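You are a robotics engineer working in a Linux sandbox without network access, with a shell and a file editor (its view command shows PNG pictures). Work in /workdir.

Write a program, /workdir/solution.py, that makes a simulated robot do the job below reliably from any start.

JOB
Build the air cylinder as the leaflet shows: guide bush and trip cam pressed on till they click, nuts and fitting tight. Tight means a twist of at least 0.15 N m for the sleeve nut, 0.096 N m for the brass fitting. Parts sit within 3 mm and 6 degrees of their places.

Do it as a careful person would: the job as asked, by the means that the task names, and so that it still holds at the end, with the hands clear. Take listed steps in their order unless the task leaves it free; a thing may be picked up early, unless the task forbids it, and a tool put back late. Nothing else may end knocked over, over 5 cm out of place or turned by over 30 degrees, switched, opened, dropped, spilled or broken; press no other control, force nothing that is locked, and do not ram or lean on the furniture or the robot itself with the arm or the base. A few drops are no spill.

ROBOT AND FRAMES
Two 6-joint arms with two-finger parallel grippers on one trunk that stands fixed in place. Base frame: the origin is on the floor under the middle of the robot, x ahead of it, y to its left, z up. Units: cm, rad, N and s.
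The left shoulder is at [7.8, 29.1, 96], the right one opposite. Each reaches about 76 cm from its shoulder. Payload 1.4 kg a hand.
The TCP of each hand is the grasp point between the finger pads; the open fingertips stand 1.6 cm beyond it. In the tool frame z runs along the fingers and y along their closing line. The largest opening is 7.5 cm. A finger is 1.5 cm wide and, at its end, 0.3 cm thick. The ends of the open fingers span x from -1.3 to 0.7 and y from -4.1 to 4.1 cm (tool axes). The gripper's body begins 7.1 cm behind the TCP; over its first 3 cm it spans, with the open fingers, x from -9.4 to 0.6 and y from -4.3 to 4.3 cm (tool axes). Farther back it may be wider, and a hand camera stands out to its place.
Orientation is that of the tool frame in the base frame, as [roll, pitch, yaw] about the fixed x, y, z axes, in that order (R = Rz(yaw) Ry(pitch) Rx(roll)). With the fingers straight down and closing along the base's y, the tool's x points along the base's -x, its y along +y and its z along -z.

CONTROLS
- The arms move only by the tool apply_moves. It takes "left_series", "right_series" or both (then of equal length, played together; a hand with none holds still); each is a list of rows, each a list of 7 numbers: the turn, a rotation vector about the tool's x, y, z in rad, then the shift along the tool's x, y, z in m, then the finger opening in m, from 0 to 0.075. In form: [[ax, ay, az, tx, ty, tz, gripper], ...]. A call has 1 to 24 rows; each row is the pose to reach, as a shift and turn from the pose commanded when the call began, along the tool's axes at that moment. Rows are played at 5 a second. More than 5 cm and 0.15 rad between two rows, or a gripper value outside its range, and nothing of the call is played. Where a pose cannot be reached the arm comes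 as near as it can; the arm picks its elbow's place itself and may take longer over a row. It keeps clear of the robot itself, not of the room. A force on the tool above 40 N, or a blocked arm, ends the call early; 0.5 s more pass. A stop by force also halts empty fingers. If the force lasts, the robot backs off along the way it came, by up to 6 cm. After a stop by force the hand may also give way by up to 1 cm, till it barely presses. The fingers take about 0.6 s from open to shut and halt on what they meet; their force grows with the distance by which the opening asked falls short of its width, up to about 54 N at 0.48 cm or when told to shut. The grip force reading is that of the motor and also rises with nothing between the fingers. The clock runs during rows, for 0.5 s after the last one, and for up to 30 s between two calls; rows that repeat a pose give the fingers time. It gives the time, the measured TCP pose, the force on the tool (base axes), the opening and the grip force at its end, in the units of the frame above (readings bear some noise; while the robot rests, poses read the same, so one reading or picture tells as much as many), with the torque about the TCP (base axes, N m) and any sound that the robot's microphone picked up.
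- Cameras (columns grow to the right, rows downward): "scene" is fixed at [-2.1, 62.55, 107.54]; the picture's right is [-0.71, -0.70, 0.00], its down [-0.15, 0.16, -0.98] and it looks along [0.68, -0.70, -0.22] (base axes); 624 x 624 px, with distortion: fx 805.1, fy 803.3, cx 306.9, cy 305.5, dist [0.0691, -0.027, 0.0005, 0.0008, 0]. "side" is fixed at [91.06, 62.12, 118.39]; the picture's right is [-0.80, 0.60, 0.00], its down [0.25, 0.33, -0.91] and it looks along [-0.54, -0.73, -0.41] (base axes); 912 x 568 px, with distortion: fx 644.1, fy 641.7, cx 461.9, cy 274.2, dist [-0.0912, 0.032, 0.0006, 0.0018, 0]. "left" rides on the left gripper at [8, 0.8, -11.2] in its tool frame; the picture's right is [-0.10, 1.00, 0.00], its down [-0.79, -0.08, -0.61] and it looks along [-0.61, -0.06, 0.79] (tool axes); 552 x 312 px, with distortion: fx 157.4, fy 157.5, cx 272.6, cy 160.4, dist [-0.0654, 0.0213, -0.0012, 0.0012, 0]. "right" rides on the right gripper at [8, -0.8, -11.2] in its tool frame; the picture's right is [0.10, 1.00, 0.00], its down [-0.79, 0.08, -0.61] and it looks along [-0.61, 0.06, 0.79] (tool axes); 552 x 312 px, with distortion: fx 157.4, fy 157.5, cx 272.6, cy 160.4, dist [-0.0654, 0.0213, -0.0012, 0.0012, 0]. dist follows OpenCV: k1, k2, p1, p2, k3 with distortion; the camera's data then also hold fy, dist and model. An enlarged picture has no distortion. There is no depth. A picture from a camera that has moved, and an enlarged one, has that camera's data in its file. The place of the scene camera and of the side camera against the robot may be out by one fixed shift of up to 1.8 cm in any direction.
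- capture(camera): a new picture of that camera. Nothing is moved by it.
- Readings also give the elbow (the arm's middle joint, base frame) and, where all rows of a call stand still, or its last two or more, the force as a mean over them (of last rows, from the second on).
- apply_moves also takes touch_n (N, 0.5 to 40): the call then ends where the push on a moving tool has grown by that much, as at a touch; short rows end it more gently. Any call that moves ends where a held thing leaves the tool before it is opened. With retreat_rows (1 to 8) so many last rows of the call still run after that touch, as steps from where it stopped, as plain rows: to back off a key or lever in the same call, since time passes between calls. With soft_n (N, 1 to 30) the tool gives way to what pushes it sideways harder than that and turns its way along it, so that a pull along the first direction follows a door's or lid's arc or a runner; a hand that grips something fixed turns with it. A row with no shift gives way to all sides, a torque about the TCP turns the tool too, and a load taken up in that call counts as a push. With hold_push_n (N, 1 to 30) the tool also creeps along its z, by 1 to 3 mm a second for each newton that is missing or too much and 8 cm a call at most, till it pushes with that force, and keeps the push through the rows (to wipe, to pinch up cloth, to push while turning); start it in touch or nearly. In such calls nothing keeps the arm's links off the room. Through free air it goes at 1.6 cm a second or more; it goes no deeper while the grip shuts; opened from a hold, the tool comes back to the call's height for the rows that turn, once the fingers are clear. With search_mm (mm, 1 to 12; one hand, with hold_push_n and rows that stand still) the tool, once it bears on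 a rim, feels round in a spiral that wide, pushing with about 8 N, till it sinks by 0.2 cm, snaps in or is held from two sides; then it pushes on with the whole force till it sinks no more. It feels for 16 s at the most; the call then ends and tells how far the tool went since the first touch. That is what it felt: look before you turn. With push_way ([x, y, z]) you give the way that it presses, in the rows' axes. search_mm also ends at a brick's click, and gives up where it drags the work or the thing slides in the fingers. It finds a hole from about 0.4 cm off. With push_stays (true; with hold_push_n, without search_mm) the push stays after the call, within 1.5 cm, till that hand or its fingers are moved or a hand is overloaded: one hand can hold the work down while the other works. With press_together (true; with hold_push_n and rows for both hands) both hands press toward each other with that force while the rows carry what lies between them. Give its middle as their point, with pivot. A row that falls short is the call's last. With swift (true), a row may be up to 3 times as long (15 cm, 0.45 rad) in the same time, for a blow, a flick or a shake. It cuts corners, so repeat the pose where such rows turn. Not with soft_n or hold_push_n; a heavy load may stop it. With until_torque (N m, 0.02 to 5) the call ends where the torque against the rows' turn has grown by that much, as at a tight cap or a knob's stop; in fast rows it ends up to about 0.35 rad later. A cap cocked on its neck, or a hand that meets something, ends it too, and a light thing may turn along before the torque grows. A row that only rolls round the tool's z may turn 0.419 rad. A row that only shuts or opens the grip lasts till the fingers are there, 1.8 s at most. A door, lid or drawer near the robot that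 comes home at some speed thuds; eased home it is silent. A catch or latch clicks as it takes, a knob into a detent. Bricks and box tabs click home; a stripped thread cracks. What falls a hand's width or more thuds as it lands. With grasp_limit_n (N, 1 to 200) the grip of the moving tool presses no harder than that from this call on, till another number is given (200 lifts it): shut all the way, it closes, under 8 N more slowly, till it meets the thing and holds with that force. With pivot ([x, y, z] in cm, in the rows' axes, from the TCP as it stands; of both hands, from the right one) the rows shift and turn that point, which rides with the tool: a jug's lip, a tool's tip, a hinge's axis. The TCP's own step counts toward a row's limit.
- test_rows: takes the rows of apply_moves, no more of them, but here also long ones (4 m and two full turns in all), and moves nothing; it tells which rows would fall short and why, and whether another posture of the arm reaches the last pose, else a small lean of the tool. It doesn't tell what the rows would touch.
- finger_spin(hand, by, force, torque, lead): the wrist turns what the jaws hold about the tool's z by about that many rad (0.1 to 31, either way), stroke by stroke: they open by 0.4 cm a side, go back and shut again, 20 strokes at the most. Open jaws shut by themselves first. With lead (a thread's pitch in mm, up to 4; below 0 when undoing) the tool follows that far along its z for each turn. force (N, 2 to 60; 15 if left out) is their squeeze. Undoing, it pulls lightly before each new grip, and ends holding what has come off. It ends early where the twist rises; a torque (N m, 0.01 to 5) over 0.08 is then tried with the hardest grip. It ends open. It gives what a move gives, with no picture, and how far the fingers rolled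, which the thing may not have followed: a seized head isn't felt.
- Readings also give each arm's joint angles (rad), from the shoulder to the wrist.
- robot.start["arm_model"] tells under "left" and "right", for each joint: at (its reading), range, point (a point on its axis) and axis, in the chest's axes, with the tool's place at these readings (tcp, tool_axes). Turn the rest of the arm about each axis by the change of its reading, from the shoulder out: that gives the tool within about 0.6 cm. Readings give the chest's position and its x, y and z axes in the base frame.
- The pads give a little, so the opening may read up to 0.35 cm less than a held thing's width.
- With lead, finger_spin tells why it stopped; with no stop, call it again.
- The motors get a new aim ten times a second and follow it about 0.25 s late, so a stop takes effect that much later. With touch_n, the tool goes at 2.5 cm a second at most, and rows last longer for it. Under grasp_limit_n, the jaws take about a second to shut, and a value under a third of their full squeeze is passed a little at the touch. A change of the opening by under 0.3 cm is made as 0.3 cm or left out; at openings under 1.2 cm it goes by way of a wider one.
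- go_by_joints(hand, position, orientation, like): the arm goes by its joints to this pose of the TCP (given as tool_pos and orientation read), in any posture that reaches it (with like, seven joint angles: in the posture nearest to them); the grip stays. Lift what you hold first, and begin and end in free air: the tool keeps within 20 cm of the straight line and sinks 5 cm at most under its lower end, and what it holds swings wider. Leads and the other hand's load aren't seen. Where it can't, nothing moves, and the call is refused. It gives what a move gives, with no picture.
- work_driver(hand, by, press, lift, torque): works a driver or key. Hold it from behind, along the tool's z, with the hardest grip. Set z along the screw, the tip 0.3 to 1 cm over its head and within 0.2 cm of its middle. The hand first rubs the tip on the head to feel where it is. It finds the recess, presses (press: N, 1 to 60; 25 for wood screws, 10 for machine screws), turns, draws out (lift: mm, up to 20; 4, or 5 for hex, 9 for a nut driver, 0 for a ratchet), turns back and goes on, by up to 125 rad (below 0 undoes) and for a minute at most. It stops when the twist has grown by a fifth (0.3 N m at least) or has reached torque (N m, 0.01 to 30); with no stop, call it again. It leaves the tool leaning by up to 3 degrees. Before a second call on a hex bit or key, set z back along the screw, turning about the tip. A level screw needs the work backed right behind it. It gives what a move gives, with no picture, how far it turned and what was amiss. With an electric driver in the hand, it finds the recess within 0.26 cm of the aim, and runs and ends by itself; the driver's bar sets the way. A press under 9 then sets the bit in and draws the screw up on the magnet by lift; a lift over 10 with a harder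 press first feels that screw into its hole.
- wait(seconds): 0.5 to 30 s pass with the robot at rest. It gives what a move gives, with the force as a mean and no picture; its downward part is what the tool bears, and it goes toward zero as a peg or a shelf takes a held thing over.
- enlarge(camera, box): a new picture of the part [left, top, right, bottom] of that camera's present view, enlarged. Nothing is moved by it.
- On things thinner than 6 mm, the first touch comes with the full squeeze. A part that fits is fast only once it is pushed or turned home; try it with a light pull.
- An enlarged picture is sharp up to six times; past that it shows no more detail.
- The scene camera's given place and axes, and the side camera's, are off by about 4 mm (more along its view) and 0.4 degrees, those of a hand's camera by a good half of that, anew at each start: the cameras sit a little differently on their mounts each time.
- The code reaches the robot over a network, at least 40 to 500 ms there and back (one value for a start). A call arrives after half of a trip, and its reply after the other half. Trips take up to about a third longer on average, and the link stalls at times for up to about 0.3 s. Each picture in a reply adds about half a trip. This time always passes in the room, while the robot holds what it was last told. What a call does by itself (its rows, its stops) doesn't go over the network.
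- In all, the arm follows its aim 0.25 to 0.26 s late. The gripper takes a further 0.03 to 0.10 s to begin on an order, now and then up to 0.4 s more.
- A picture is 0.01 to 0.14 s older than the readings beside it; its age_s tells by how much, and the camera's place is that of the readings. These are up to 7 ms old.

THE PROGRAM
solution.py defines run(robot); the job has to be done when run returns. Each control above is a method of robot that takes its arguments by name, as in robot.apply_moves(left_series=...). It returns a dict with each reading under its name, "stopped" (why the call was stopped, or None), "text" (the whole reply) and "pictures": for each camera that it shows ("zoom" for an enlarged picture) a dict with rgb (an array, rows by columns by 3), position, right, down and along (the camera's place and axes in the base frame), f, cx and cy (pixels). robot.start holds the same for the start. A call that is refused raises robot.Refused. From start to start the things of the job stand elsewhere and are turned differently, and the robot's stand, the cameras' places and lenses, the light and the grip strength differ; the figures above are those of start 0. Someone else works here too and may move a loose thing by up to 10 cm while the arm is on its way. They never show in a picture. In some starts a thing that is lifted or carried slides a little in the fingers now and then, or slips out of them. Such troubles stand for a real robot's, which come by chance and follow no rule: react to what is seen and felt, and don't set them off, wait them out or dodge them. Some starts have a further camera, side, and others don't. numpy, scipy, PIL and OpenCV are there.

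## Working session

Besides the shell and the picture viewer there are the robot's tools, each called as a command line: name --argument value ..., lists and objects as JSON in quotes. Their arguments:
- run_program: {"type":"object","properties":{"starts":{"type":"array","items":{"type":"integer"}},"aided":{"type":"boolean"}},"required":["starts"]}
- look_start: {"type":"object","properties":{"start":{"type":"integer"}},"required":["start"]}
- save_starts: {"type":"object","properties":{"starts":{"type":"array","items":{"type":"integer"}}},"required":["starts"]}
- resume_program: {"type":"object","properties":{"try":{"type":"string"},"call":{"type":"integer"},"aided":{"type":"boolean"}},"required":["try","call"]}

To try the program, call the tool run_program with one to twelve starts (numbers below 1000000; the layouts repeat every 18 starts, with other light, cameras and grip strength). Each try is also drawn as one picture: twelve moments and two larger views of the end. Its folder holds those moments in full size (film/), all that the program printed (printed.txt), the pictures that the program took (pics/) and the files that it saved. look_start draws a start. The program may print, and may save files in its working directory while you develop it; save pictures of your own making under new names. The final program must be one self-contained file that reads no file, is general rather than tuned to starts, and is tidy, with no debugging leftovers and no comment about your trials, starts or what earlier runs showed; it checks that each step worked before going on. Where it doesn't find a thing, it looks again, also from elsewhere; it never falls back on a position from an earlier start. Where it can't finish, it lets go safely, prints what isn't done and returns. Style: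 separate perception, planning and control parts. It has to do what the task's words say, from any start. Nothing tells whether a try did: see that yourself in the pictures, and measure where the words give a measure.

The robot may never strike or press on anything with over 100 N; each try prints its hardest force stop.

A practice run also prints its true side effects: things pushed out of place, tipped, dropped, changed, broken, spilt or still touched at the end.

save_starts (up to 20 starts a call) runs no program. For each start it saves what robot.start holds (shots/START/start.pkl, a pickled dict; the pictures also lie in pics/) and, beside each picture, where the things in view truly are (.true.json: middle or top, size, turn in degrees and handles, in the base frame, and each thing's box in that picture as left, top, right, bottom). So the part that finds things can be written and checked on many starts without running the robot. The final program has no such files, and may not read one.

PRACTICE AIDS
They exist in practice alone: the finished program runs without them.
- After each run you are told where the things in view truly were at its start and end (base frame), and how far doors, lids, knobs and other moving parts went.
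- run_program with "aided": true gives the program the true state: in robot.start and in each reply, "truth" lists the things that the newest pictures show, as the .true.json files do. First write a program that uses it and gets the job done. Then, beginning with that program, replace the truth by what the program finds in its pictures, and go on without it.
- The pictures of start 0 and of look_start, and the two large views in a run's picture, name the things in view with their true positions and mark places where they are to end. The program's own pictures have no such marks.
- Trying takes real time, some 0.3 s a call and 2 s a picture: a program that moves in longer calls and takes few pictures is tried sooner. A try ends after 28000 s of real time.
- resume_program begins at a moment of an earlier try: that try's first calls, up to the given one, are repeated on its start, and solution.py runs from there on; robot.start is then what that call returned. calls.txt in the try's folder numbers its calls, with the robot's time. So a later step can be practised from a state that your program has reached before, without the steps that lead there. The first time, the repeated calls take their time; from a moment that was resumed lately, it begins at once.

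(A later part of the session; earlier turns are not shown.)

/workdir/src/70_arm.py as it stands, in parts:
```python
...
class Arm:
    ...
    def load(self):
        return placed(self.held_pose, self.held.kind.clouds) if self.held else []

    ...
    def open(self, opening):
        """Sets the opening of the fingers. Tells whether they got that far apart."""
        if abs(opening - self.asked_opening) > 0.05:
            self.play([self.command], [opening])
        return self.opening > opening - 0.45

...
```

```bash
cd /workdir && cat dev/mock.py /tmp/p1.py dev/note.py dev/e12.py; grep -n -i -A14 "STEP 4 " /tmp/mock/2.txt | cut -c1-200 | head -60
```

```text
"""Kinematic mock robot with truth-patched perception: python3 dev/mock.py FAULTS layout..."""
exec(open('dev/lib.py').read())
import traceback, io, warnings; warnings.simplefilter('ignore')
R=pickle.load(open('dev/truthfit.pkl','rb')); ROOMS=pickle.load(open('dev/rooms.pkl','rb'))
LOG=[None]; W=[None]
def note(*a): print('%4.0f #%d'%(W[0].t,W[0].calls),*a,file=LOG[0],flush=True)
def trace_call(*a): pass
def trace_truth(*a): return ''
def trace_survey(*a): W[0].surveys+=1
def trace_step(j,i): W[0].job=j
def describe(h):
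    g=inverse(h.station.pose)@h.tool; lean=np.degrees(np.arctan2(g[:3,2]@cross(g[:3,1],Z_AXIS),-g[2,2]))
    return '[%s t%d l%d r%.0f c%.1f at %s]'%(h.arm.side[0],np.degrees(np.arccos(-h.tool[2,2])),round(lean),h.rise,h.cost,h.station.pose[:3,3].round(1))
class Thing:
    def __init__(s,kind,pose): s.kind,s.pose,s.place,s.height,s.clicked,s.tight=kind,pose,None,0,False,0
def perched(t): return t.place is not None or (norm(t.pose[:2,3])<9 and height_over_floor(t.kind,t.pose)>1.6)
class Mock:
    class Refused(Exception): pass
    def __init__(s,layout,faults,seed):
        s.start,tr,s.o=shot(layout); s.faults=faults; s.rng=np.random.default_rng(seed); s.t=0; s.calls=0; s.surveys=0; s.hits={}; s.events=[]
        s.things=[Thing(KINDS[r[0]],r[1].copy()) for r in R[18+layout]]
        s.room=[(FIXTURE,np.eye(4)),(SHIRTS,np.eye(4)),*zip((TRUNK,TRAY,LEAFLET),ROOMS[18+layout])]
        s.cmd={h:rpose(s.start,h) for h in('left','right')}; s.at=dict(s.cmd); s.w={h:7.5 for h in s.cmd}; s.held={h:None for h in s.cmd}
        s.chain={h:Chain(s.start['arm_model'][h],np.array(s.start['chest position'],float)) for h in s.cmd}
        s.body={h:ArmBody(Kinematics(s.chain[h],s.o),np.copysign(.8,s.chain[h].base[1])) for h in s.cmd}
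        s.mount={h:inverse(s.cmd[h])@camera_pose(s.start['pictures'][h]) for h in s.cmd}
    def tool(s,h): return shifted(s.at[h],-s.o)
    def reply(s,stopped=None,**k):
        s.calls+=1; s.t+=0.2
        r=dict(stopped=stopped,text='',time_s=s.t,**k)
        for h in s.cmd:
            r.update({h+'_tool_pos':s.at[h][:3,3].tolist(),h+'_orientation':Rotation.from_matrix(s.at[h][:3,:3]).as_euler('xyz').tolist(),h+'_grip_width':s.w[h],h+'_gripper_force':0,h+'_wrist_force':[0,0,0],h+'_torque':[0,0,0]})
        return r
    def capture(s,camera): s.camera=camera; return s.reply(pictures={camera:{**s.start['pictures'][camera],**s.eye(camera)}})
    def eye(s,c):
        if c not in s.mount: return {}
        T=s.at[c]@s.mount[c]; return dict(position=T[:3,3],right=T[:3,0],down=T[:3,1],along=T[:3,2])
    def enlarge(s,camera,box):
        p=s.start['pictures'][camera]; assert 0<=box[0]<box[2]<=p['rgb'].shape[1] and 0<=box[1]<box[3]<=p['rgb'].shape[0],box
        k=p['rgb'].shape[1]/(box[2]-box[0]); return s.reply(pictures={'zoom':dict(rgb=p['rgb'],f=p['f']*k,cx=(p['cx']-box[0])*k,cy=(p['cy']-box[1])*k,**s.eye(camera))})
    def wait(s,seconds): s.t+=seconds; return s.reply()
    def scatter(s,t,near,r):
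        others=Obstacles(s.room+[(q.kind.shape,q.pose) for q in s.things if q is not t])
        for i in range(999):
            xy=np.clip(near[:2]+s.rng.uniform(-1,1,2)*r*(1+i/100),(-18,-26),(9,26))
            p=frame((*xy,0),rotation(Z_AXIS*s.rng.uniform(0,7))@rotation(Y_AXIS*s.rng.choice(t.kind.rests)))
            p=shifted(p,-Z_AXIS*height_over_floor(t.kind,p))
            if others.clearance(placed(p,t.kind.clouds))>0.6: t.pose=p; return
    def release(s,h,lost=False):
        t,rel=s.held[h]; s.held[h]=None
        if t.place: return
        for pl in PLACES:
            foot=transform(t.pose,-Z_AXIS*np.sign(t.pose[2,2])*t.kind.height/2)
            if pl.kind is t.kind and norm((foot-pl.rest[:3,3])[:2])<0.3 and abs(t.pose[2,2])>.98 and not any(q.place is pl for q in s.things) and (not lost or foot[2]<pl.mouth):
                if s.rng.random()<s.faults and t.kind in(WASHER,NUT,BUSH): t.pose=shifted(pl.rest,Z_AXIS*pl.depth+[0.2,0,0]); s.events.append('perch '+t.kind.name); note('EVENT',s.events[-1]); return
                if t.kind is SPRING and s.rng.random()<0.6: t.pose=shifted(pl.rest,[0.2,0.1,0.5]); s.events.append('lodged'); note('EVENT','lodged'); return
                t.place,t.height,t.pose=pl,pl.travel,pl.rest; return
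        if lost or height_over_floor(t.kind,t.pose)>1.2 and t.kind is not RING: s.scatter(t,t.pose[:3,3],6)
        elif t.kind is not RING or t.pose[2,3]<3: t.pose=shifted(t.pose,-Z_AXIS*height_over_floor(t.kind,t.pose))
    def close(s,h):
        T=s.tool(h); s.w[h]=0; best=None
        for t in s.things:
            P=transform(inverse(T)@t.pose,t.kind.clouds[0][0][:3].T); P=P[(PAD.distance(P)<0)&(np.abs(P[:,1])<s.open/2+.05)]
            if len(P)>1 and np.ptp(P[:,1])>0.3 and (not best or np.ptp(P[:,1])>np.ptp(best[1][:,1])): best=t,P
        if best:
            t,P=best; s.w[h]=np.ptp(P[:,1])-0.05; mid=(P[:,1].max()+P[:,1].min())/2
            if t.place and not t.place.travel: t.place=None
            if not t.place: t.pose=shifted(t.pose,-T[:3,1]*mid)
            s.held[h]=t,inverse(T)@t.pose
    def apply_moves(s,left_series=None,right_series=None,touch_n=None,swift=False,until_torque=None,grasp_limit_n=None):
        h='left' if left_series else 'right'; rows=np.array(left_series or right_series); assert 1<=len(rows)<=24 and np.isfinite(rows).all()
        poses=[s.cmd[h]@frame(r[3:6]*100,rotation(r[:3])) for r in rows]
        for a,b,r in zip([s.cmd[h]]+poses,poses,rows):
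            d=difference(b,a); k=3 if swift else 1
            if norm(d[:3])>5*k or norm(d[3:])>.15*k or not 0<=r[6]<=.075: s.events.append('REFUSED %s %s'%(d,r[6])); raise s.Refused('row too long')
        extra={}; s.t+=0.5
        if len(rows)>8 and not s.held[h] and s.rng.random()<s.faults/3 and s.surveys:
            t=min((t for t in s.things if not t.place),key=lambda t:norm(t.pose[:3,3]+s.o-poses[-1][:3,3]),default=None)
            if t and norm(t.pose[:3,3]-s.tool(h)[:3,3])>15 and norm(t.pose[:3,3]+s.o-poses[-1][:3,3])<12 and not perched(t): s.scatter(t,t.pose[:3,3],s.rng.choice([1,7])); s.events.append('moved '+t.kind.name); note('EVENT',s.events[-1])
        for i,(p,r) in enumerate(zip(poses,rows)):
            s.t+=0.2; before=s.at[h]; s.cmd[h]=p; q=s.chain[h].angles(p)
            if s.chain[h].leeway(q)<0: extra[h+' hand out of reach']=''; s.events.append('REACH %s'%q.round(2)); s.cmd[h]=before; continue
            s.at[h]=p
            for t in s.things:
                if t.place and t.place.travel and not t.place.twist and not s.held[h] and s.w[h]<1.7:
                    tips=transform(shifted(before,-s.o),[(-.6,0,1.6),(.49,0,1.6)]); tip=tips[tips[:,2].argmin()]; top=t.pose[2,3]+t.kind.height/2
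                    if norm(tips[:,:2].mean(0))<1 and abs(tip[2]-top-.1)<.35 and p[2,3]<before[2,3]-1e-3:
                        s.at[h]=before
                        if before[2,3]-p[2,3]>2.2 and not t.clicked: t.clicked=True; t.pose=t.place.pose; extra['heard']='snap'
            if r[6]*100>s.w[h]+.01:
                if s.held[h]: s.release(h)
                s.w[h]=r[6]*100
            elif not s.held[h] and r[6]*100<s.w[h]:
                if r[6]==0: s.open=s.w[h]; s.close(h); s.t+=.6
                else: s.w[h]=r[6]*100
            if s.held[h]:
                t,rel=s.held[h]; new=s.tool(h)@rel
                if t.place and t.place.twist:
                    turn=-difference(p,before)[5]; t.height-=turn*PITCH/2/np.pi
                    if norm((new-t.place.pose)[:2,3])>.45: s.events.append('SIDE %.2f'%norm((new-t.place.pose)[:2,3]))
                    stop=t.height<0; t.height=max(t.height,0); t.pose=shifted(t.place.pose,Z_AXIS*t.height)
                    if until_torque and turn>0.01 and (stop or s.rng.random()<s.faults/10):
                        t.tight=max(t.tight,until_torque*stop); s.cmd[h]=p; return s.reply('stopped: the torque grew by the amount asked; the commanded pose is now the measured one')
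                elif t.place:
                    sink=t.pose[2,3]-new[2,3]; s.at[h]=shifted(p,Z_AXIS*sink)
                    if sink>1.2 and not t.clicked: t.clicked=True; t.pose=t.place.pose; extra['heard']='snap'
                    if touch_n and sink*15>touch_n: s.cmd[h]=s.at[h]; return s.reply("stopped: the commanded pose now lies on the row's line",**extra)
                else:
                    for pl in PLACES:
                        foot,old=(transform(x,-Z_AXIS*t.kind.height/2) for x in(new,t.pose)); off=norm((foot-pl.rest[:3,3])[:2])
                        floor=pl.mouth if off>.17 and old[2]>pl.mouth-.01 else pl.rest[2,3]-t.kind.height/2
                        if pl.kind is t.kind and off<.8 and foot[2]<floor:
                            s.at[h]=shifted(p,Z_AXIS*(floor-foot[2])); new=s.tool(h)@rel
                            if touch_n and (floor-foot[2])*15>touch_n: t.pose=new; s.cmd[h]=s.at[h]; return s.reply("stopped: the commanded pose now lies on the row's line")
                    t.pose=new; moving=norm(difference(p,before))>.05
                    if moving and s.rng.random()<s.faults/60:
                        s.release(h,True); s.w[h]=0; s.cmd[h]=p; s.events.append('drop '+t.kind.name); note('EVENT',s.events[-1]); return s.reply('stopped: the held thing left the tool; the commanded pose is now the measured one')
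                    if moving and s.rng.random()<s.faults/40:
                        s.held[h]=t,moved(rel,s.rng.normal(size=6)*[.2,0,.2,0,.12,0]); s.events.append('slide '+t.kind.name); note('EVENT',s.events[-1])
            if i%2==0 or i==len(rows)-1:
                mine=s.held[h] and s.held[h][0]; q=s.chain[h].angles(s.at[h])
                load=placed(s.held[h][1],mine.kind.clouds) if mine and not mine.place and norm(mine.pose[:2,3])>9 else []
                clouds=s.body[h].clouds(q,s.w[h]+.1,load)
                gap=Obstacles(s.room+[(MAT,np.eye(4)),(TABLE,np.eye(4))]+[(t.kind.shape,t.pose) for t in s.things if t is not mine]).clearance(clouds,0.1,-9)
                if gap<-.15:
                    allb=[(b,'room%d'%k) for k,b in enumerate(s.room+[(MAT,np.eye(4)),(TABLE,np.eye(4))])]+[((t.kind.shape,t.pose),t.kind.name) for t in s.things if t is not mine]
                    note('HIT',i,[(n,k,round(g,2)) for b,n in allb for k,c in enumerate(clouds) if (g:=Obstacles([b]).clearance([c],0.1,-9))<-.15],s.tool(h)[:3,3],mine and mine.pose[:3,3])
                if gap<-.15: s.hits[s.calls+1]=min(s.hits.get(s.calls+1,0),round(gap,2))
        return s.reply(**extra)
def find_kit(views): return W[0].o
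def find_room(views,o): return W[0].room[2:]
def fit_mount(p,o,mount): return Fit(mount,None,1,1)
def find_pose(self,views,information,doubt,**b):
    w=W[0]; c=views[0].camera
    return Fit(w.tool(c)@w.mount[c] if c in w.mount else views[0].pose,np.diag([.03]*3+[.001]*3)**2,500,400)
Eyes.find_pose=find_pose
def nearest_pose(kind,t,pose):
    true=t.pose@FLIP if kind.reversible and t.pose[:3,2]@pose[:3,2]<0 else t.pose
    return carried_along(kind,pose,true)@pose
def refit(kind,pose,views,occluders,shift,turn,axes=None):
    w=W[0]; t=min((t for t in w.things if t.kind is kind),key=lambda t:norm(t.pose[:3,3]-pose[:3,3])); true=nearest_pose(kind,t,pose); d=difference(true,pose)
    if norm(d[:3])<3*np.max(shift)+.1 and norm(d[3:])<3*np.max(turn)+.05 and w.rng.random()>w.faults/4:
        k=4 if w.rng.random()<w.faults else 1
        return Fit(moved(true,w.rng.normal(size=6)*([.03*k]*3+[.005]*3)),np.eye(6)*1e-4,300,200),0.85
    return Fit(pose,np.eye(6),300,50),0.3
class PartFinder:
    def __init__(s,views,bodies,perched=False): s.bodies,s.perched=list(bodies),perched
    def find(s,kind,count):
        P=[t.pose for t in W[0].things if t.kind is kind and perched(t)==s.perched and not any(b is kind.shape and norm(p[:3,3]-t.pose[:3,3])<1 for b,p in s.bodies) and W[0].rng.random()>W[0].faults/3][:count]
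        s.bodies+=[(kind.shape,p) for p in P]; return P
def job(a):
    layout,faults=a; seed=int(os.environ.get('SEED',0))*100+layout
    os.makedirs('/tmp/mock',exist_ok=True); LOG[0]=open(f'/tmp/mock/{layout}.txt','w'); w=W[0]=Mock(layout,faults,seed); T0=time.time(); out=io.StringIO()
    try:
        with contextlib.redirect_stdout(out): run(w)
    except Exception: out.write(traceback.format_exc())
    bad=[t.kind.name for t in w.things if not t.place or (t.place.twist and t.tight<t.place.twist) or (t.place.travel and not t.place.twist and not t.clicked)]
    print(layout,'%.0fs sim %.0fs calls %d surveys %d'%(time.time()-T0,w.t,w.calls,w.surveys),'BAD' if bad else 'ok',bad,'hits',w.hits,w.events,'\n   ',out.getvalue().replace('Setback: ','').replace('\n',' ' if 'Traceback' not in out.getvalue() else '\n'),flush=True)
if __name__=='__main__':
    import multiprocessing as mp
    with mp.Pool(2) as p: p.map(job,[(int(a),float(sys.argv[1])) for a in sys.argv[2:]],1)
exec(open('/workdir/dev/lib.py').read())
def note(*a): pass
def describe(h):
    g=inverse(h.station.pose)@h.tool; lean=np.degrees(np.arctan2(g[:3,2]@cross(g[:3,1],Z_AXIS),-g[2,2]))
    tip=transform(h.tool,[(-.6,0,1.6),(.49,0,1.6)]); tip=tip[tip[:,2].argmin()]
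    return '[%s t%d l%d az%d r%.0f o%.1f c%.1f tip %s]'%(h.arm.side[0],np.degrees(np.arccos(-h.tool[2,2])),round(lean),np.degrees(np.arctan2(h.tool[1,1],h.tool[0,1]))%180,h.rise,h.opening,h.cost,tip.round(2))
class Rb:
    class Refused(Exception): pass
def arms_of(l):
    st,tr,o=shot(l); r=Rb(); r.start=st; return Rig(r,o).arms
bodies=[(FIXTURE,np.eye(4)),(MAT,np.eye(4))]+[(p.kind.shape,p.pose) for p in PLACES[:3]]
if __name__=='__main__':
  for l in (0,13,2,12,11,4,7,1):
    arms=arms_of(l); out=[]
    for off in ((0.2,0.1),(-0.2,0.2),(0,-0.3),(-.25,-.1)):
        h=pinching_hold(Part(SPRING,shifted(PLACES[3].rest,(*off,0.5))),arms,bodies); out.append(describe(h) if h else None)
    print(l,*out,flush=True)


import time as _time, pickle, os
_T0 = _time.time()
np.set_printoptions(precision=3, suppress=True, linewidth=220)
_LOG = open("log.txt", "w")
_CALLS = open("trace.txt", "w")
_REPLIES = open("replies.pkl", "wb")
_N = [0, 0, 0.0]
_NAMES = {'buffer ring': RING, 'cylinder barrel': BARREL, 'rodded piston': PISTON, 'return spring': SPRING, 'front cap': CAP,
          'guide bush': BUSH, 'nylon washer': WASHER, 'sleeve nut': NUT, 'trip cam': CAM, 'brass fitting': FITTING}
_TRUTH = {}
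os.makedirs("fits", exist_ok=True)


def note(*words):
    print("%4.0f %4.0f #%d" % (_time.time() - _T0, _N[2], _N[0]), *words, file=_LOG, flush=True)


def trace_call(rig, control, arguments, reply):
    _N[0] += 1
    _N[2] = reply.get("time_s", _N[2])
    if reply.get("truth"):
        _TRUTH["now"] = reply["truth"]
    if "origin" not in _TRUTH and rig.robot.start.get("truth"):
        _TRUTH["origin"] = np.mean([t['centre'] for t in rig.robot.start["truth"] if 'washer' in t['name']], 0) + [12.5, 0, -1.1]
    pickle.dump((_N[0], control, arguments, {k: v for k, v in reply.items() if k not in ("pictures", "text")},
                 {arm.side: arm.command for arm in rig.arms}), _REPLIES)
    _REPLIES.flush()
    if control in ("capture", "enlarge"):
        return
    known = ("stopped", "text", "time_s", "pictures", "truth", "chest")
    extra = {k: v for k, v in reply.items() if not k.startswith(("left_", "right_") + known) and 'joints allow' not in k and k != 'stops so far'}
    side = "left" if "left_series" in arguments or arguments.get("hand") == "left" else "right"
    rows = arguments.get(side + "_series", [])
    print(_N[0], _N[2], control, side, len(rows), np.array(rows[-1:]).ravel() * [1, 1, 1, 100, 100, 100, 100] if rows else "",
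          {k: v for k, v in arguments.items() if "series" not in k}, "pos", reply.get(side + "_tool_pos"), "F", reply.get(side + "_wrist_force"),
          "T", reply.get(side + "_torque"), "w", reply.get(side + "_grip_width"), reply.get(side + "_gripper_force"), reply["stopped"], extra, file=_CALLS, flush=True)
    if reply["stopped"] or extra:
        note("   reply:", reply["stopped"], extra)


def trace_truth(kind, pose, arm=None):
    if "origin" not in _TRUTH or "now" not in _TRUTH:
        return ""
    things = [t for t in _TRUTH["now"] if _NAMES.get(t["name"]) is kind]
    if not things:
        return "truth: none"
    t = min(things, key=lambda t: norm(t["centre"] - _TRUTH["origin"] - pose[:3, 3]))
    extra = {k: v for k, v in t.items() if k not in ("name", "centre", "size", "yaw", "tilt", "foot_top_z", "box")}
    if arm:
        return "| true %s yaw %s tilt %s %s" % ((t["centre"] - _TRUTH["origin"]).round(2), t.get("yaw"), t.get("tilt"), extra or "")
    return "| at %s tilt %.1f | true %s tilt %s" % (pose[:3, 3].round(2), np.degrees(np.arccos(np.clip(pose[2, 2], -1, 1))), (t["centre"] - _TRUTH["origin"]).round(2), t.get("tilt"))


def trace_way(carriage, way):
    carriage.log = way


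def trace_found(finder, found):
    return [(round(float(m), 2), p[:3, 3].round(1).tolist(), p[:3, 2].round(1).tolist()) for p, m in found]


def trace_survey(surveyor, views):
    if _N[0] > 70:
        with open("survey_%d.pkl" % _N[0], "wb") as f:
            pickle.dump(dict(views=[view_dict(v) for v in views], room=[p for _, p in surveyor.scene.room],
                             parts=[(p.kind.name, p.pose, p.place is not None) for p in surveyor.scene.parts],
                             truth=_TRUTH.get("now"), origin=_TRUTH.get("origin")), f)


def trace_step(job, index):
    save_state(job, str(index))


def trace_fit(kind, fit, views):
    tiles_ = []
    for V in views[:4]:
        X, out = fit.pose[:3, 3], 260
        u, k = V.project(X), out / (2 * max(8, (kind.radius + 1.0) * V.scale_at(X)))
        im = cv2.warpAffine(V.rgb, np.array([[k, 0, out / 2 - k * u[0]], [0, k, out / 2 - k * u[1]]]), (out, out), flags=cv2.INTER_CUBIC)
        for q in (V.project(visible_edges(V, kind.shape, fit.pose, [], kind.radius / 12)[0]) - u) * k + out / 2:
            if abs(q).max() < 2e3:
                cv2.circle(im, (int(q[0] * 16), int(q[1] * 16)), 8, (255, 0, 255), -1, cv2.LINE_AA, 4)
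        tiles_.append(im)
    if tiles_:
        im = np.hstack(tiles_)
        cv2.putText(im, "%d %.2f" % (_N[0], fit.share / kind.clarity), (3, 14), 0, 0.5, (255, 255, 0), 1)
        cv2.imwrite("fits/%04d.jpg" % _N[0], im[..., ::-1])


def describe(h):
    g = inverse(h.station.pose) @ h.tool
    lean = np.degrees(np.arctan2(g[:3, 2] @ cross(g[:3, 1], Z_AXIS), -g[2, 2]))
    return '[%s t%d l%d r%.0f c%.1f at %s]' % (h.arm.side[0], np.degrees(np.arccos(-h.tool[2, 2])), round(lean), h.rise, h.cost, h.station.pose[:3, 3].round(1))


def view_dict(v):
    return dict(camera=v.camera, rgb=v.rgb, pose=v.pose, f=v.focal[0], fy=v.focal[1], cx=v.centre[0] + .5, cy=v.centre[1] + .5,
                dist=v.distortion, blockers=[([h.corners for h in s.hulls], p) for s, p in v.blockers])


_SHARED = dict(enumerate([*_NAMES.values(), *[k.shape for k in _NAMES.values()], FIXTURE, SHIRTS, TRUNK, TRAY, LEAFLET, MAT, TABLE, PALM,
                          *FINGERS.values(), *PLACES]))


def save_state(job, name):
    class P(pickle.Pickler):
        def persistent_id(self, obj):
            if obj is job.rig.robot:
                return "robot"
            if isinstance(obj, type) and globals().get(obj.__name__) is obj:
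                return "class " + obj.__name__
            return next((str(i) for i, o in _SHARED.items() if o is obj), None)
    job.rig.readings.pop("pictures", None)
    with open("state_%s_%d.pkl" % (name, _N[0]), "wb") as f:
        P(f).dump((job, _TRUTH, _N))
    note("STATE", name)


def load_state(robot, path):
    class U(pickle.Unpickler):
        def persistent_load(self, key):
            return robot if key == "robot" else globals()[key[6:]] if key.startswith("class ") else _SHARED[int(key)]
    job, truth, n = U(open(path, "rb")).load()
    _TRUTH.update(truth)
    _N[:] = n
    job.rig.readings = dict(robot.start)
    for arm in job.rig.arms:
        arm.command, arm.asked_opening, arm.trim = arm.read_pose, min(arm.opening, FULL_OPENING), np.zeros(6)
    return job


_plain_trace_call, _plain_note, _SETBACKS = trace_call, note, [0]


def note(*words):
    _plain_note(*words)
    _SETBACKS[0] += words[0] == "SETBACK"


def trace_call(*a):
    _plain_trace_call(*a)
    if _time.time() - _T0 > 8000 or _SETBACKS[0] > 11:
        raise RuntimeError("dev stop")
138: 210 #232 STEP 4 put in a spring
139- 210 #232 misfit spring 22.03 
140- 210 #232 PLAN spring 3.0 [l t40 l40 r2 c0.1 at [ 8.9 17.7  2.9]] [l t40 l40 r11 c2.5 at [ 0.   0.  10.1]]
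141- 214 #234 travel left 2 q [-0.214  0.938  1.114  0.571 -0.498 -0.719] lag [ 0.  0.  0.  0.  0. -0.]
142- 214 #236 hand left doubt 0.17 share 0.80 found 400 [ 0.017  0.096 -0.017  0.001 -0.     0.002]
143- 214 #238 lying spring merit 0.85 [ 0.008  0.03   0.039  0.003 -0.012 -0.008] 
144- 216 #239 settle left [-0.008 -0.07   0.07 ]
145- 218 #240 grip width 2.29 of 2.40 force 0
146- 223 #242 travel left 3 q [-0.41   0.585  1.122  0.772  0.241  0.295] lag [ 0. -0.  0.  0. -0. -0.]
147- 224 #245 hand left doubt 0.24 share 0.80 found 400 [ 0.029  0.042 -0.002 -0.001  0.001  0.001]
148- 224 #247 held spring merit 0.85 n 300 [-0.107 -0.006  0.112 -0.003  0.009  0.001] 
149- 224 #247 guide piston merit 0.85 n 300 [-0.044 -0.044 -0.016  0.002 -0.004  0.004] 
150- 226 #248 settle left [0.043 0.086 0.   ]
151- 227 #249 settle left [0.004 0.009 0.   ]
152- 229 #250 peck [0. 0.] sunk 0.75 off [-0.003 -0.008] F [0, 0, 0] 
```

```bash
cd /workdir && for l in 2 12 13; do echo == $l; grep -n -A400 "STEP 4 " /tmp/mock/$l.txt | grep -v "hand \|travel\|settle" | cut -c1-180 | head -34; done
```

```text
== 2
138: 210 #232 STEP 4 put in a spring
139- 210 #232 misfit spring 22.03 
140- 210 #232 PLAN spring 3.0 [l t40 l40 r2 c0.1 at [ 8.9 17.7  2.9]] [l t40 l40 r11 c2.5 at [ 0.   0.  10.1]]
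143- 214 #238 lying spring merit 0.85 [ 0.008  0.03   0.039  0.003 -0.012 -0.008] 
145- 218 #240 grip width 2.29 of 2.40 force 0
148- 224 #247 held spring merit 0.85 n 300 [-0.107 -0.006  0.112 -0.003  0.009  0.001] 
149- 224 #247 guide piston merit 0.85 n 300 [-0.044 -0.044 -0.016  0.002 -0.004  0.004] 
152- 229 #250 peck [0. 0.] sunk 0.75 off [-0.003 -0.008] F [0, 0, 0] 
154- 234 #256 held spring merit 0.85 n 300 [ 0.012  0.028 -0.08   0.003  0.006 -0.014] 
155- 234 #256 centre [-0.047  0.072  0.053]
162- 242 #266 held spring merit 0.85 n 300 [-0.002 -0.031  0.044 -0.007 -0.007  0.008] 
163- 242 #266 centre [-0.03  -0.179 -0.035]
167- 245 #272 held spring merit 0.85 n 300 [ 0.062 -0.008  0.019 -0.005  0.001  0.005] 
168- 245 #272 centre [ 0.03   0.226 -0.025]
172- 247 #278 held spring merit 0.85 n 300 [-0.066 -0.003  0.026 -0.     0.004 -0.009] 
173- 247 #278 insert 0 miss [-0.056 -0.233  0.074] tilt 0.01 F [0, 0, 0]
174- 248 #278 EVENT lodged
176- 253 #285 lying spring merit 0.85 [ 0.269  0.079  0.449  0.003 -0.003  0.008] 
177- 253 #285 misfit spring 0.56 IN
178- 253 #285 SETBACK the spring has not gone down
179- 253 #285 SETBACK the spring has not gone down
180- 253 #285 SETBACK the spring has not gone down
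181- 253 #285 SETBACK the spring has not gone down
182- 253 #285 SETBACK the spring has not gone down
183- 253 #285 SETBACK the spring has not gone down
184- 253 #285 SETBACK the spring has not gone down
185- 253 #285 SETBACK the spring has not gone down
186- 253 #285 SETBACK the spring has not gone down
187- 253 #285 SETBACK the spring has not gone down
== 12
142: 192 #234 STEP 4 put in a spring
143- 192 #234 misfit spring 21.50 
144- 192 #234 PLAN spring 3.1 [l t39 l40 r2 c0.1 at [-19.3   1.5   2.9]] [l t40 l40 r11 c2.6 at [ 0.   0.  10.1]]
147- 196 #240 lying spring merit 0.85 [ 0.037  0.009  0.005  0.003 -0.008 -0.007] 
149- 199 #242 grip width 2.29 of 2.40 force 0
152- 206 #249 held spring merit 0.85 n 300 [ 0.061  0.015 -0.009  0.002 -0.     0.001] 
153- 206 #249 guide piston merit 0.85 n 300 [ 0.285  0.017 -0.069 -0.005  0.007 -0.008] 
156- 210 #252 peck [0. 0.] sunk 0.03 off [-0.011 -0.02 ] F [0, 0, 0] 
157- 213 #253 peck [0.22 0.  ] sunk 0.03 off [-0.012 -0.021] F [0, 0, 0] 
158- 216 #254 peck [0.11  0.191] sunk 0.03 off [-0.011 -0.02 ] F [0, 0, 0] 
159- 218 #255 peck [-0.11   0.191] sunk 0.03 off [0.05  0.082] F [0, 0, 0] 
160- 221 #256 peck [-0.22  0.  ] sunk 0.75 off [0.088 0.145] F [0, 0, 0] 
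162- 226 #262 held spring merit 0.85 n 300 [-0.047 -0.007 -0.006 -0.007  0.008  0.004] 
163- 226 #262 centre [-0.175  0.045  0.036]
169- 232 #270 held spring merit 0.85 n 300 [ 0.068  0.017  0.01  -0.001 -0.    -0.011] 
170- 232 #270 centre [ 0.094  0.188 -0.057]
174- 234 #276 held spring merit 0.85 n 300 [-0.012  0.016 -0.053  0.003  0.008  0.009] 
175- 234 #276 centre [-0.067 -0.117  0.095]
180- 238 #283 held spring merit 0.85 n 300 [-0.009 -0.063  0.063  0.005 -0.008 -0.007] 
181- 238 #283 insert 0 miss [ 0.356  0.005 -0.056] tilt 0.01 F [0, 0, 0]
183- 244 #290 lying spring merit 0.30 [0. 0. 0. 0. 0. 0.] 
186- 249 #294 lying spring merit 0.30 [0. 0. 0. 0. 0. 0.] 
187- 249 #294 SETBACK the spring is not where it should be
206- 292 #347 check front cap merit 0.85 n 300 [ 4.044 14.398  1.661]
207- 292 #347 check guide bush merit 0.85 n 300 [-7.278 -6.604  0.904]
208- 292 #347 check washer merit 0.85 n 300 [-12.503   7.775   1.032]
209- 292 #347 check washer merit 0.85 n 300 [-12.541   2.625   1.066]
210- 292 #347 check washer merit 0.85 n 300 [-12.47   -2.614   1.067]
211- 292 #347 check washer merit 0.85 n 300 [-12.453  -7.759   1.059]
212- 292 #347 check sleeve nut merit 0.85 n 300 [  4.045 -14.145   1.052]
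213- 292 #347 check sleeve nut merit 0.85 n 300 [  3.085 -19.202   1.14 ]
214- 292 #347 check sleeve nut merit 0.85 n 300 [ 10.768 -18.612   1.13 ]
215- 292 #347 check sleeve nut merit 0.85 n 300 [-17.502 -22.976   1.013]
216- 292 #347 check trip cam merit 0.85 n 300 [-22.392 -11.816   0.392]
== 13
139: 189 #221 STEP 4 put in a spring
140- 189 #221 misfit spring 12.48 
141- 189 #221 PLAN spring 3.1 [r t40 l40 r6 c0.1 at [ 7.6 -8.3  2.9]] [r t40 l40 r11 c2.6 at [ 0.   0.  10.1]]
144- 193 #227 lying spring merit 0.85 [ 0.036 -0.009  0.046 -0.001  0.002  0.003] 
146- 198 #230 grip width 2.25 of 2.40 force 0
149- 205 #237 held spring merit 0.85 n 300 [ 0.076 -0.001 -0.045  0.003  0.009 -0.005] 
150- 205 #237 guide piston merit 0.85 n 300 [0.048 0.029 0.079 0.    0.01  0.   ] 
151- 206 #237 EVENT slide spring
153- 207 #238 EVENT slide spring
154- 208 #239 peck [0. 0.] sunk 0.75 off [-0.008  0.029] F [0, 0, 0] 
156- 213 #245 held spring merit 0.30 n 300 [ 0.  0.  0. -0.  0. -0.] 
157- 213 #245 held spring merit 0.85 n 300 [-0.686  0.041  0.59  -0.006 -0.058 -0.001] 
158- 213 #245 centre [ 0.742  0.738 -0.007]
165- 222 #255 held spring merit 0.85 n 300 [ 0.008 -0.072 -0.049 -0.001 -0.     0.01 ] 
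166- 222 #255 centre [-0.02  -0.117  0.038]
170- 224 #261 held spring merit 0.85 n 300 [-0.007  0.016  0.04   0.006 -0.002 -0.005] 
171- 224 #261 centre [ 0.02   0.055 -0.058]
173- 225 #266 held spring merit 0.85 n 300 [ 0.007  0.063 -0.022  0.003  0.004 -0.004] 
174- 225 #266 insert 0 miss [-0.02   0.129 -0.045] tilt 0.02 F [0, 0, 0]
175- 226 #266 EVENT lodged
177- 231 #273 lying spring merit 0.85 [0.208 0.096 0.518 0.005 0.005 0.005] 
178- 231 #273 misfit spring 0.65 IN
181- 235 #279 lying spring merit 0.85 [-0.044 -0.036  0.001 -0.014 -0.001  0.005] 
183- 245 #284 grip width 3.18 of 2.40 force 0
184- 250 #286 SETBACK the fingers did not close on the spring
204- 295 #338 check front cap merit 0.85 n 300 [-5.012 14.803  1.591]
205- 295 #338 check guide bush merit 0.85 n 300 [-23.711  23.814   0.072]
206- 295 #338 check washer merit 0.85 n 300 [-12.453   7.818   1.022]
207- 295 #338 check washer merit 0.85 n 300 [-12.524   2.59    1.066]
208- 295 #338 check washer merit 0.85 n 300 [-12.516  -2.583   1.074]
209- 295 #338 check washer merit 0.85 n 300 [-12.537  -7.846   1.053]
210- 295 #338 check sleeve nut merit 0.85 n 300 [-13.95   11.185   1.082]
211- 295 #338 check sleeve nut merit 0.85 n 300 [-8.804  0.712  1.04 ]
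212- 295 #338 check sleeve nut merit 0.85 n 300 [-10.073 -11.985   1.119]
```

```bash
cd /workdir && python3 - <<'E'
import json,glob,pickle
f=sorted(glob.glob('shots/10/pics/*.true.json'))[0]
d=json.load(open(f))
for t in (d if isinstance(d,list) else d.get('things',d)):
    if 'spring' in t['name'] or 'piston' in t['name']: print(t)
E
for r in 0 13 2 11 12 4 7 1; do echo == $r; W=190 dev/lg.sh 023_start$r "STEP 4 " "STEP 5 " | grep -i "spring" | tail -5; done; cat dev/lg.sh
```

```text
{'name': 'rodded piston', 'centre': [55.2, 12.4, 81.0], 'size': [3.7, 3.7, 12.4], 'yaw': -20.0, 'tilt': 0, 'foot_top_z': [74.8, 87.2], 'box': [264, 171, 277, 213]}
{'name': 'return spring', 'centre': [25.0, 17.5, 77.8], 'size': [2.4, 2.4, 5.9], 'yaw': 151.0, 'tilt': 0, 'foot_top_z': [74.8, 80.7], 'box': [282, 45, 301, 66]}
== 0
 572 318 #196 held spring merit 0.66 n 496 [-0.005 0.102 -0.324 -0.008 0.044 0.015] | at [-0.11 0.4 20.65] tilt 3.0 | true [-0.1 0.4 20.6] tilt 4
 585 330 #203 held spring merit 0.42 n 70 [0.279 -0.006 0.278 -0.001 0.021 0.001] | at [-0.01 -0.16 9.83] tilt 1.5 | true [0. -0.2 10.1] tilt 1
 586 330 #203 held spring merit 0.35 n 110 [0.327 0.004 0.945 0.14 -0.292 -0.268] | at [0.4 -0.55 9.47] tilt 23.8 | true [0. -0.2 10.1] tilt 1
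 596 339 #209 lying spring merit 1.06 [0.128 -0.046 -0.089 0.2 -0.039 0.008] | at [0.13 -0.05 8.46] tilt 11.7 | true [0.1 -0.1 8.6] tilt 0
 596 339 #209 misfit spring 0.51 IN
== 13
 578 303 #199 lying spring merit 0.84 [0.08 0.136 -0.032 0.002 0.001 0. ] | at [7.66 -8.18 2.85] tilt 0.5 | true [7.6 -8.3 3. ] tilt 0
 602 318 #209 held spring merit 0.74 n 485 [-0.151 0. -0.101 -0.029 -0.02 0.023] | at [-0.05 -0.36 20.84] tilt 2.7 | true [-0.1 -0.4 20.9] tilt 3
 661 330 #216 held spring merit 0.72 n 110 [-0.1 0.057 0.148 -0.042 -0.101 0.031] | at [0.12 0.17 10.92] tilt 6.9 | true [0. 0. 11.] tilt 4
 693 336 #222 lying spring merit 1.06 [0.155 -0.108 0.348 0.074 -0.062 -0. ] | at [0.15 -0.11 8.9 ] tilt 5.5 | true [0. -0.3 9.1] tilt 0
 693 336 #222 misfit spring 0.44 IN
== 2
 773 376 #253 lying spring merit 0.99 [0.009 -0.022 -0.009 -0. 0. -0. ] | at [-16.17 -22.34 2.93] tilt 6.5 | true [-16.2 -22.3 3. ] tilt 0
 794 389 #262 held spring merit 0.72 n 468 [-0.168 0.005 -0.207 0.002 -0.123 -0.002] | at [-0.17 -0.11 22.74] tilt 6.9 | true [-0.1 -0.1 22.7] tilt 6
 815 402 #271 held spring merit 0.54 n 134 [0.051 -0.024 0.226 0.002 -0.026 -0.002] | at [0.13 0.21 10.76] tilt 1.6 | true [0.1 0.2 10.8] tilt 1
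 825 409 #277 lying spring merit 0.94 [0.29 -0.065 0.3 -0.079 -0.084 0.003] | at [0.29 -0.07 8.85] tilt 6.6 | true [0.1 0.2 9.1] tilt 0
 825 409 #277 misfit spring 0.37 IN
== 11
 583 276 #200 held spring merit 0.95 n 596 [-0.04 -0.011 -0.021 0.018 0.036 -0.016] | at [-0.3 0.07 21.26] tilt 2.3 | true [-0.3 0. 21.3] tilt 1
 599 286 #207 held spring merit 0.56 n 125 [-0.042 0.008 -0.028 0.027 0.199 -0.029] | at [0.14 -0.06 10.29] tilt 12.1 | true [0.1 -0.1 10.2] tilt 2
 600 286 #207 held spring merit 0.50 n 111 [0.032 0.065 0.017 -0.024 0.026 0.023] | at [0.08 -0.04 10.2 ] tilt 2.5 | true [0.1 -0.1 10.2] tilt 2
 609 293 #213 lying spring merit 0.91 [0.032 -0.032 -0.175 0.017 0.006 0.001] | at [0.03 -0.03 8.37] tilt 1.0 | true [0. -0.1 8.6] tilt 0
 609 293 #213 misfit spring 0.22 IN
== 12
 579 299 #204 lying spring merit 0.68 [0.011 -0.098 -0.091 -0.037 -0.017 -0. ] | at [-19.29 1.53 2.88] tilt 3.3 | true [-19.3 1.6 3. ] tilt 0
 594 310 #212 held spring merit 0.73 n 608 [-0.112 -0.044 -0.244 0.002 -0.071 -0.001] | at [0.1 0.07 21.43] tilt 3.9 | true [0.1 0.1 21.4] tilt 3
 621 326 #223 held spring merit 0.70 n 105 [0.191 -0.02 0.224 0.016 0.027 -0.012] | at [0.21 0.05 10.01] tilt 1.9 | true [0.2 0.2 10.2] tilt 1
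 634 333 #229 lying spring merit 0.60 [0.139 0.069 0.395 -0.001 0.025 -0. ] | at [0.14 0.07 8.94] tilt 1.5 | true [0.2 0.1 9.1] tilt 0
 634 333 #229 misfit spring 0.49 IN
== 4
 807 355 #238 lying spring merit 0.93 [-0.019 0.018 0.133 0.01 -0.002 -0.001] | at [-17.73 3.13 3.06] tilt 179.9 | true [-17.7 3.1 3. ] tilt 0
 826 367 #247 held spring merit 0.77 n 574 [-0.04 0.01 0.023 0.017 0.049 -0.016] | at [0.1 0.01 20.78] tilt 2.9 | true [0.1 -0.1 20.7] tilt 1
 846 376 #254 held spring merit 0.68 n 127 [0.209 -0.019 0.026 -0.018 -0.045 0.015] | at [-0.04 0. 10.08] tilt 2.3 | true [0. -0. 10.2] tilt 2
 855 382 #260 lying spring merit 1.05 [-0.157 0.027 -0.189 0.01 -0.019 0. ] | at [-0.16 0.03 8.36] tilt 1.2 | true [-0.1 0.1 8.6] tilt 0
 855 382 #260 misfit spring 0.24 IN
== 7
 953 418 #319 lying spring merit 0.86 [-0.019 0.024 -0.047 -0.002 0.004 -0. ] | at [5.07 18.91 2.86] tilt 0.3 | true [5.1 18.9 3. ] tilt 0
 972 430 #329 held spring merit 0.94 n 507 [-0.069 0.037 -0.184 0.005 -0.004 -0.003] | at [0.09 0.11 20.96] tilt 0.2 | true [0.1 0.1 20.9] tilt 1
 988 439 #336 held spring merit 0.73 n 136 [0.109 -0.076 0.168 0.033 0.017 -0.019] | at [0.07 -0.18 11.26] tilt 2.9 | true [0.1 -0.1 11.4] tilt 0
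 999 444 #342 lying spring merit 1.15 [0.058 -0.1 -0.211 -0.007 -0.047 -0.001] | at [0.06 -0.1 8.34] tilt 2.7 | true [0.1 0. 8.6] tilt 0
 999 444 #342 misfit spring 0.26 IN
== 1
 549 261 #175 lying spring merit 0.71 [-0.002 -0.025 -0.08 0.003 0.007 -0. ] | at [12.28 7.28 2.88] tilt 0.1 | true [12.3 7.3 3. ] tilt 0
 567 275 #184 held spring merit 0.72 n 519 [0.06 -0.01 -0.145 0.004 0.001 -0.002] | at [-0.01 -0.11 21.29] tilt 0.5 | true [0. -0.1 21.3] tilt 1
 589 290 #194 held spring merit 0.73 n 154 [0.005 0.008 0.123 -0.009 -0.013 0.005] | at [-0.12 -0.12 11.46] tilt 1.0 | true [-0.1 -0.1 11.5] tilt 1
 596 296 #200 lying spring merit 1.22 [0.044 0.115 -0.237 0.046 -0.023 0.002] | at [0.04 0.11 8.31] tilt 3.0 | true [0. 0. 8.6] tilt 0
 596 296 #200 misfit spring 0.30 IN
#!/bin/bash
# lg.sh RUN [from-pattern] [to-pattern]
grep -v "find \| hand \|travel\|settle\|STATE" /workdir/runs/$1/log.txt | grep -v "reply: None {.stops so far" | sed 's/  */ /g; s/\[ /[/g' | sed -n "/${2:-.}/,/${3:-XXXXX}/p" | cut -c1-${W:-200}
```

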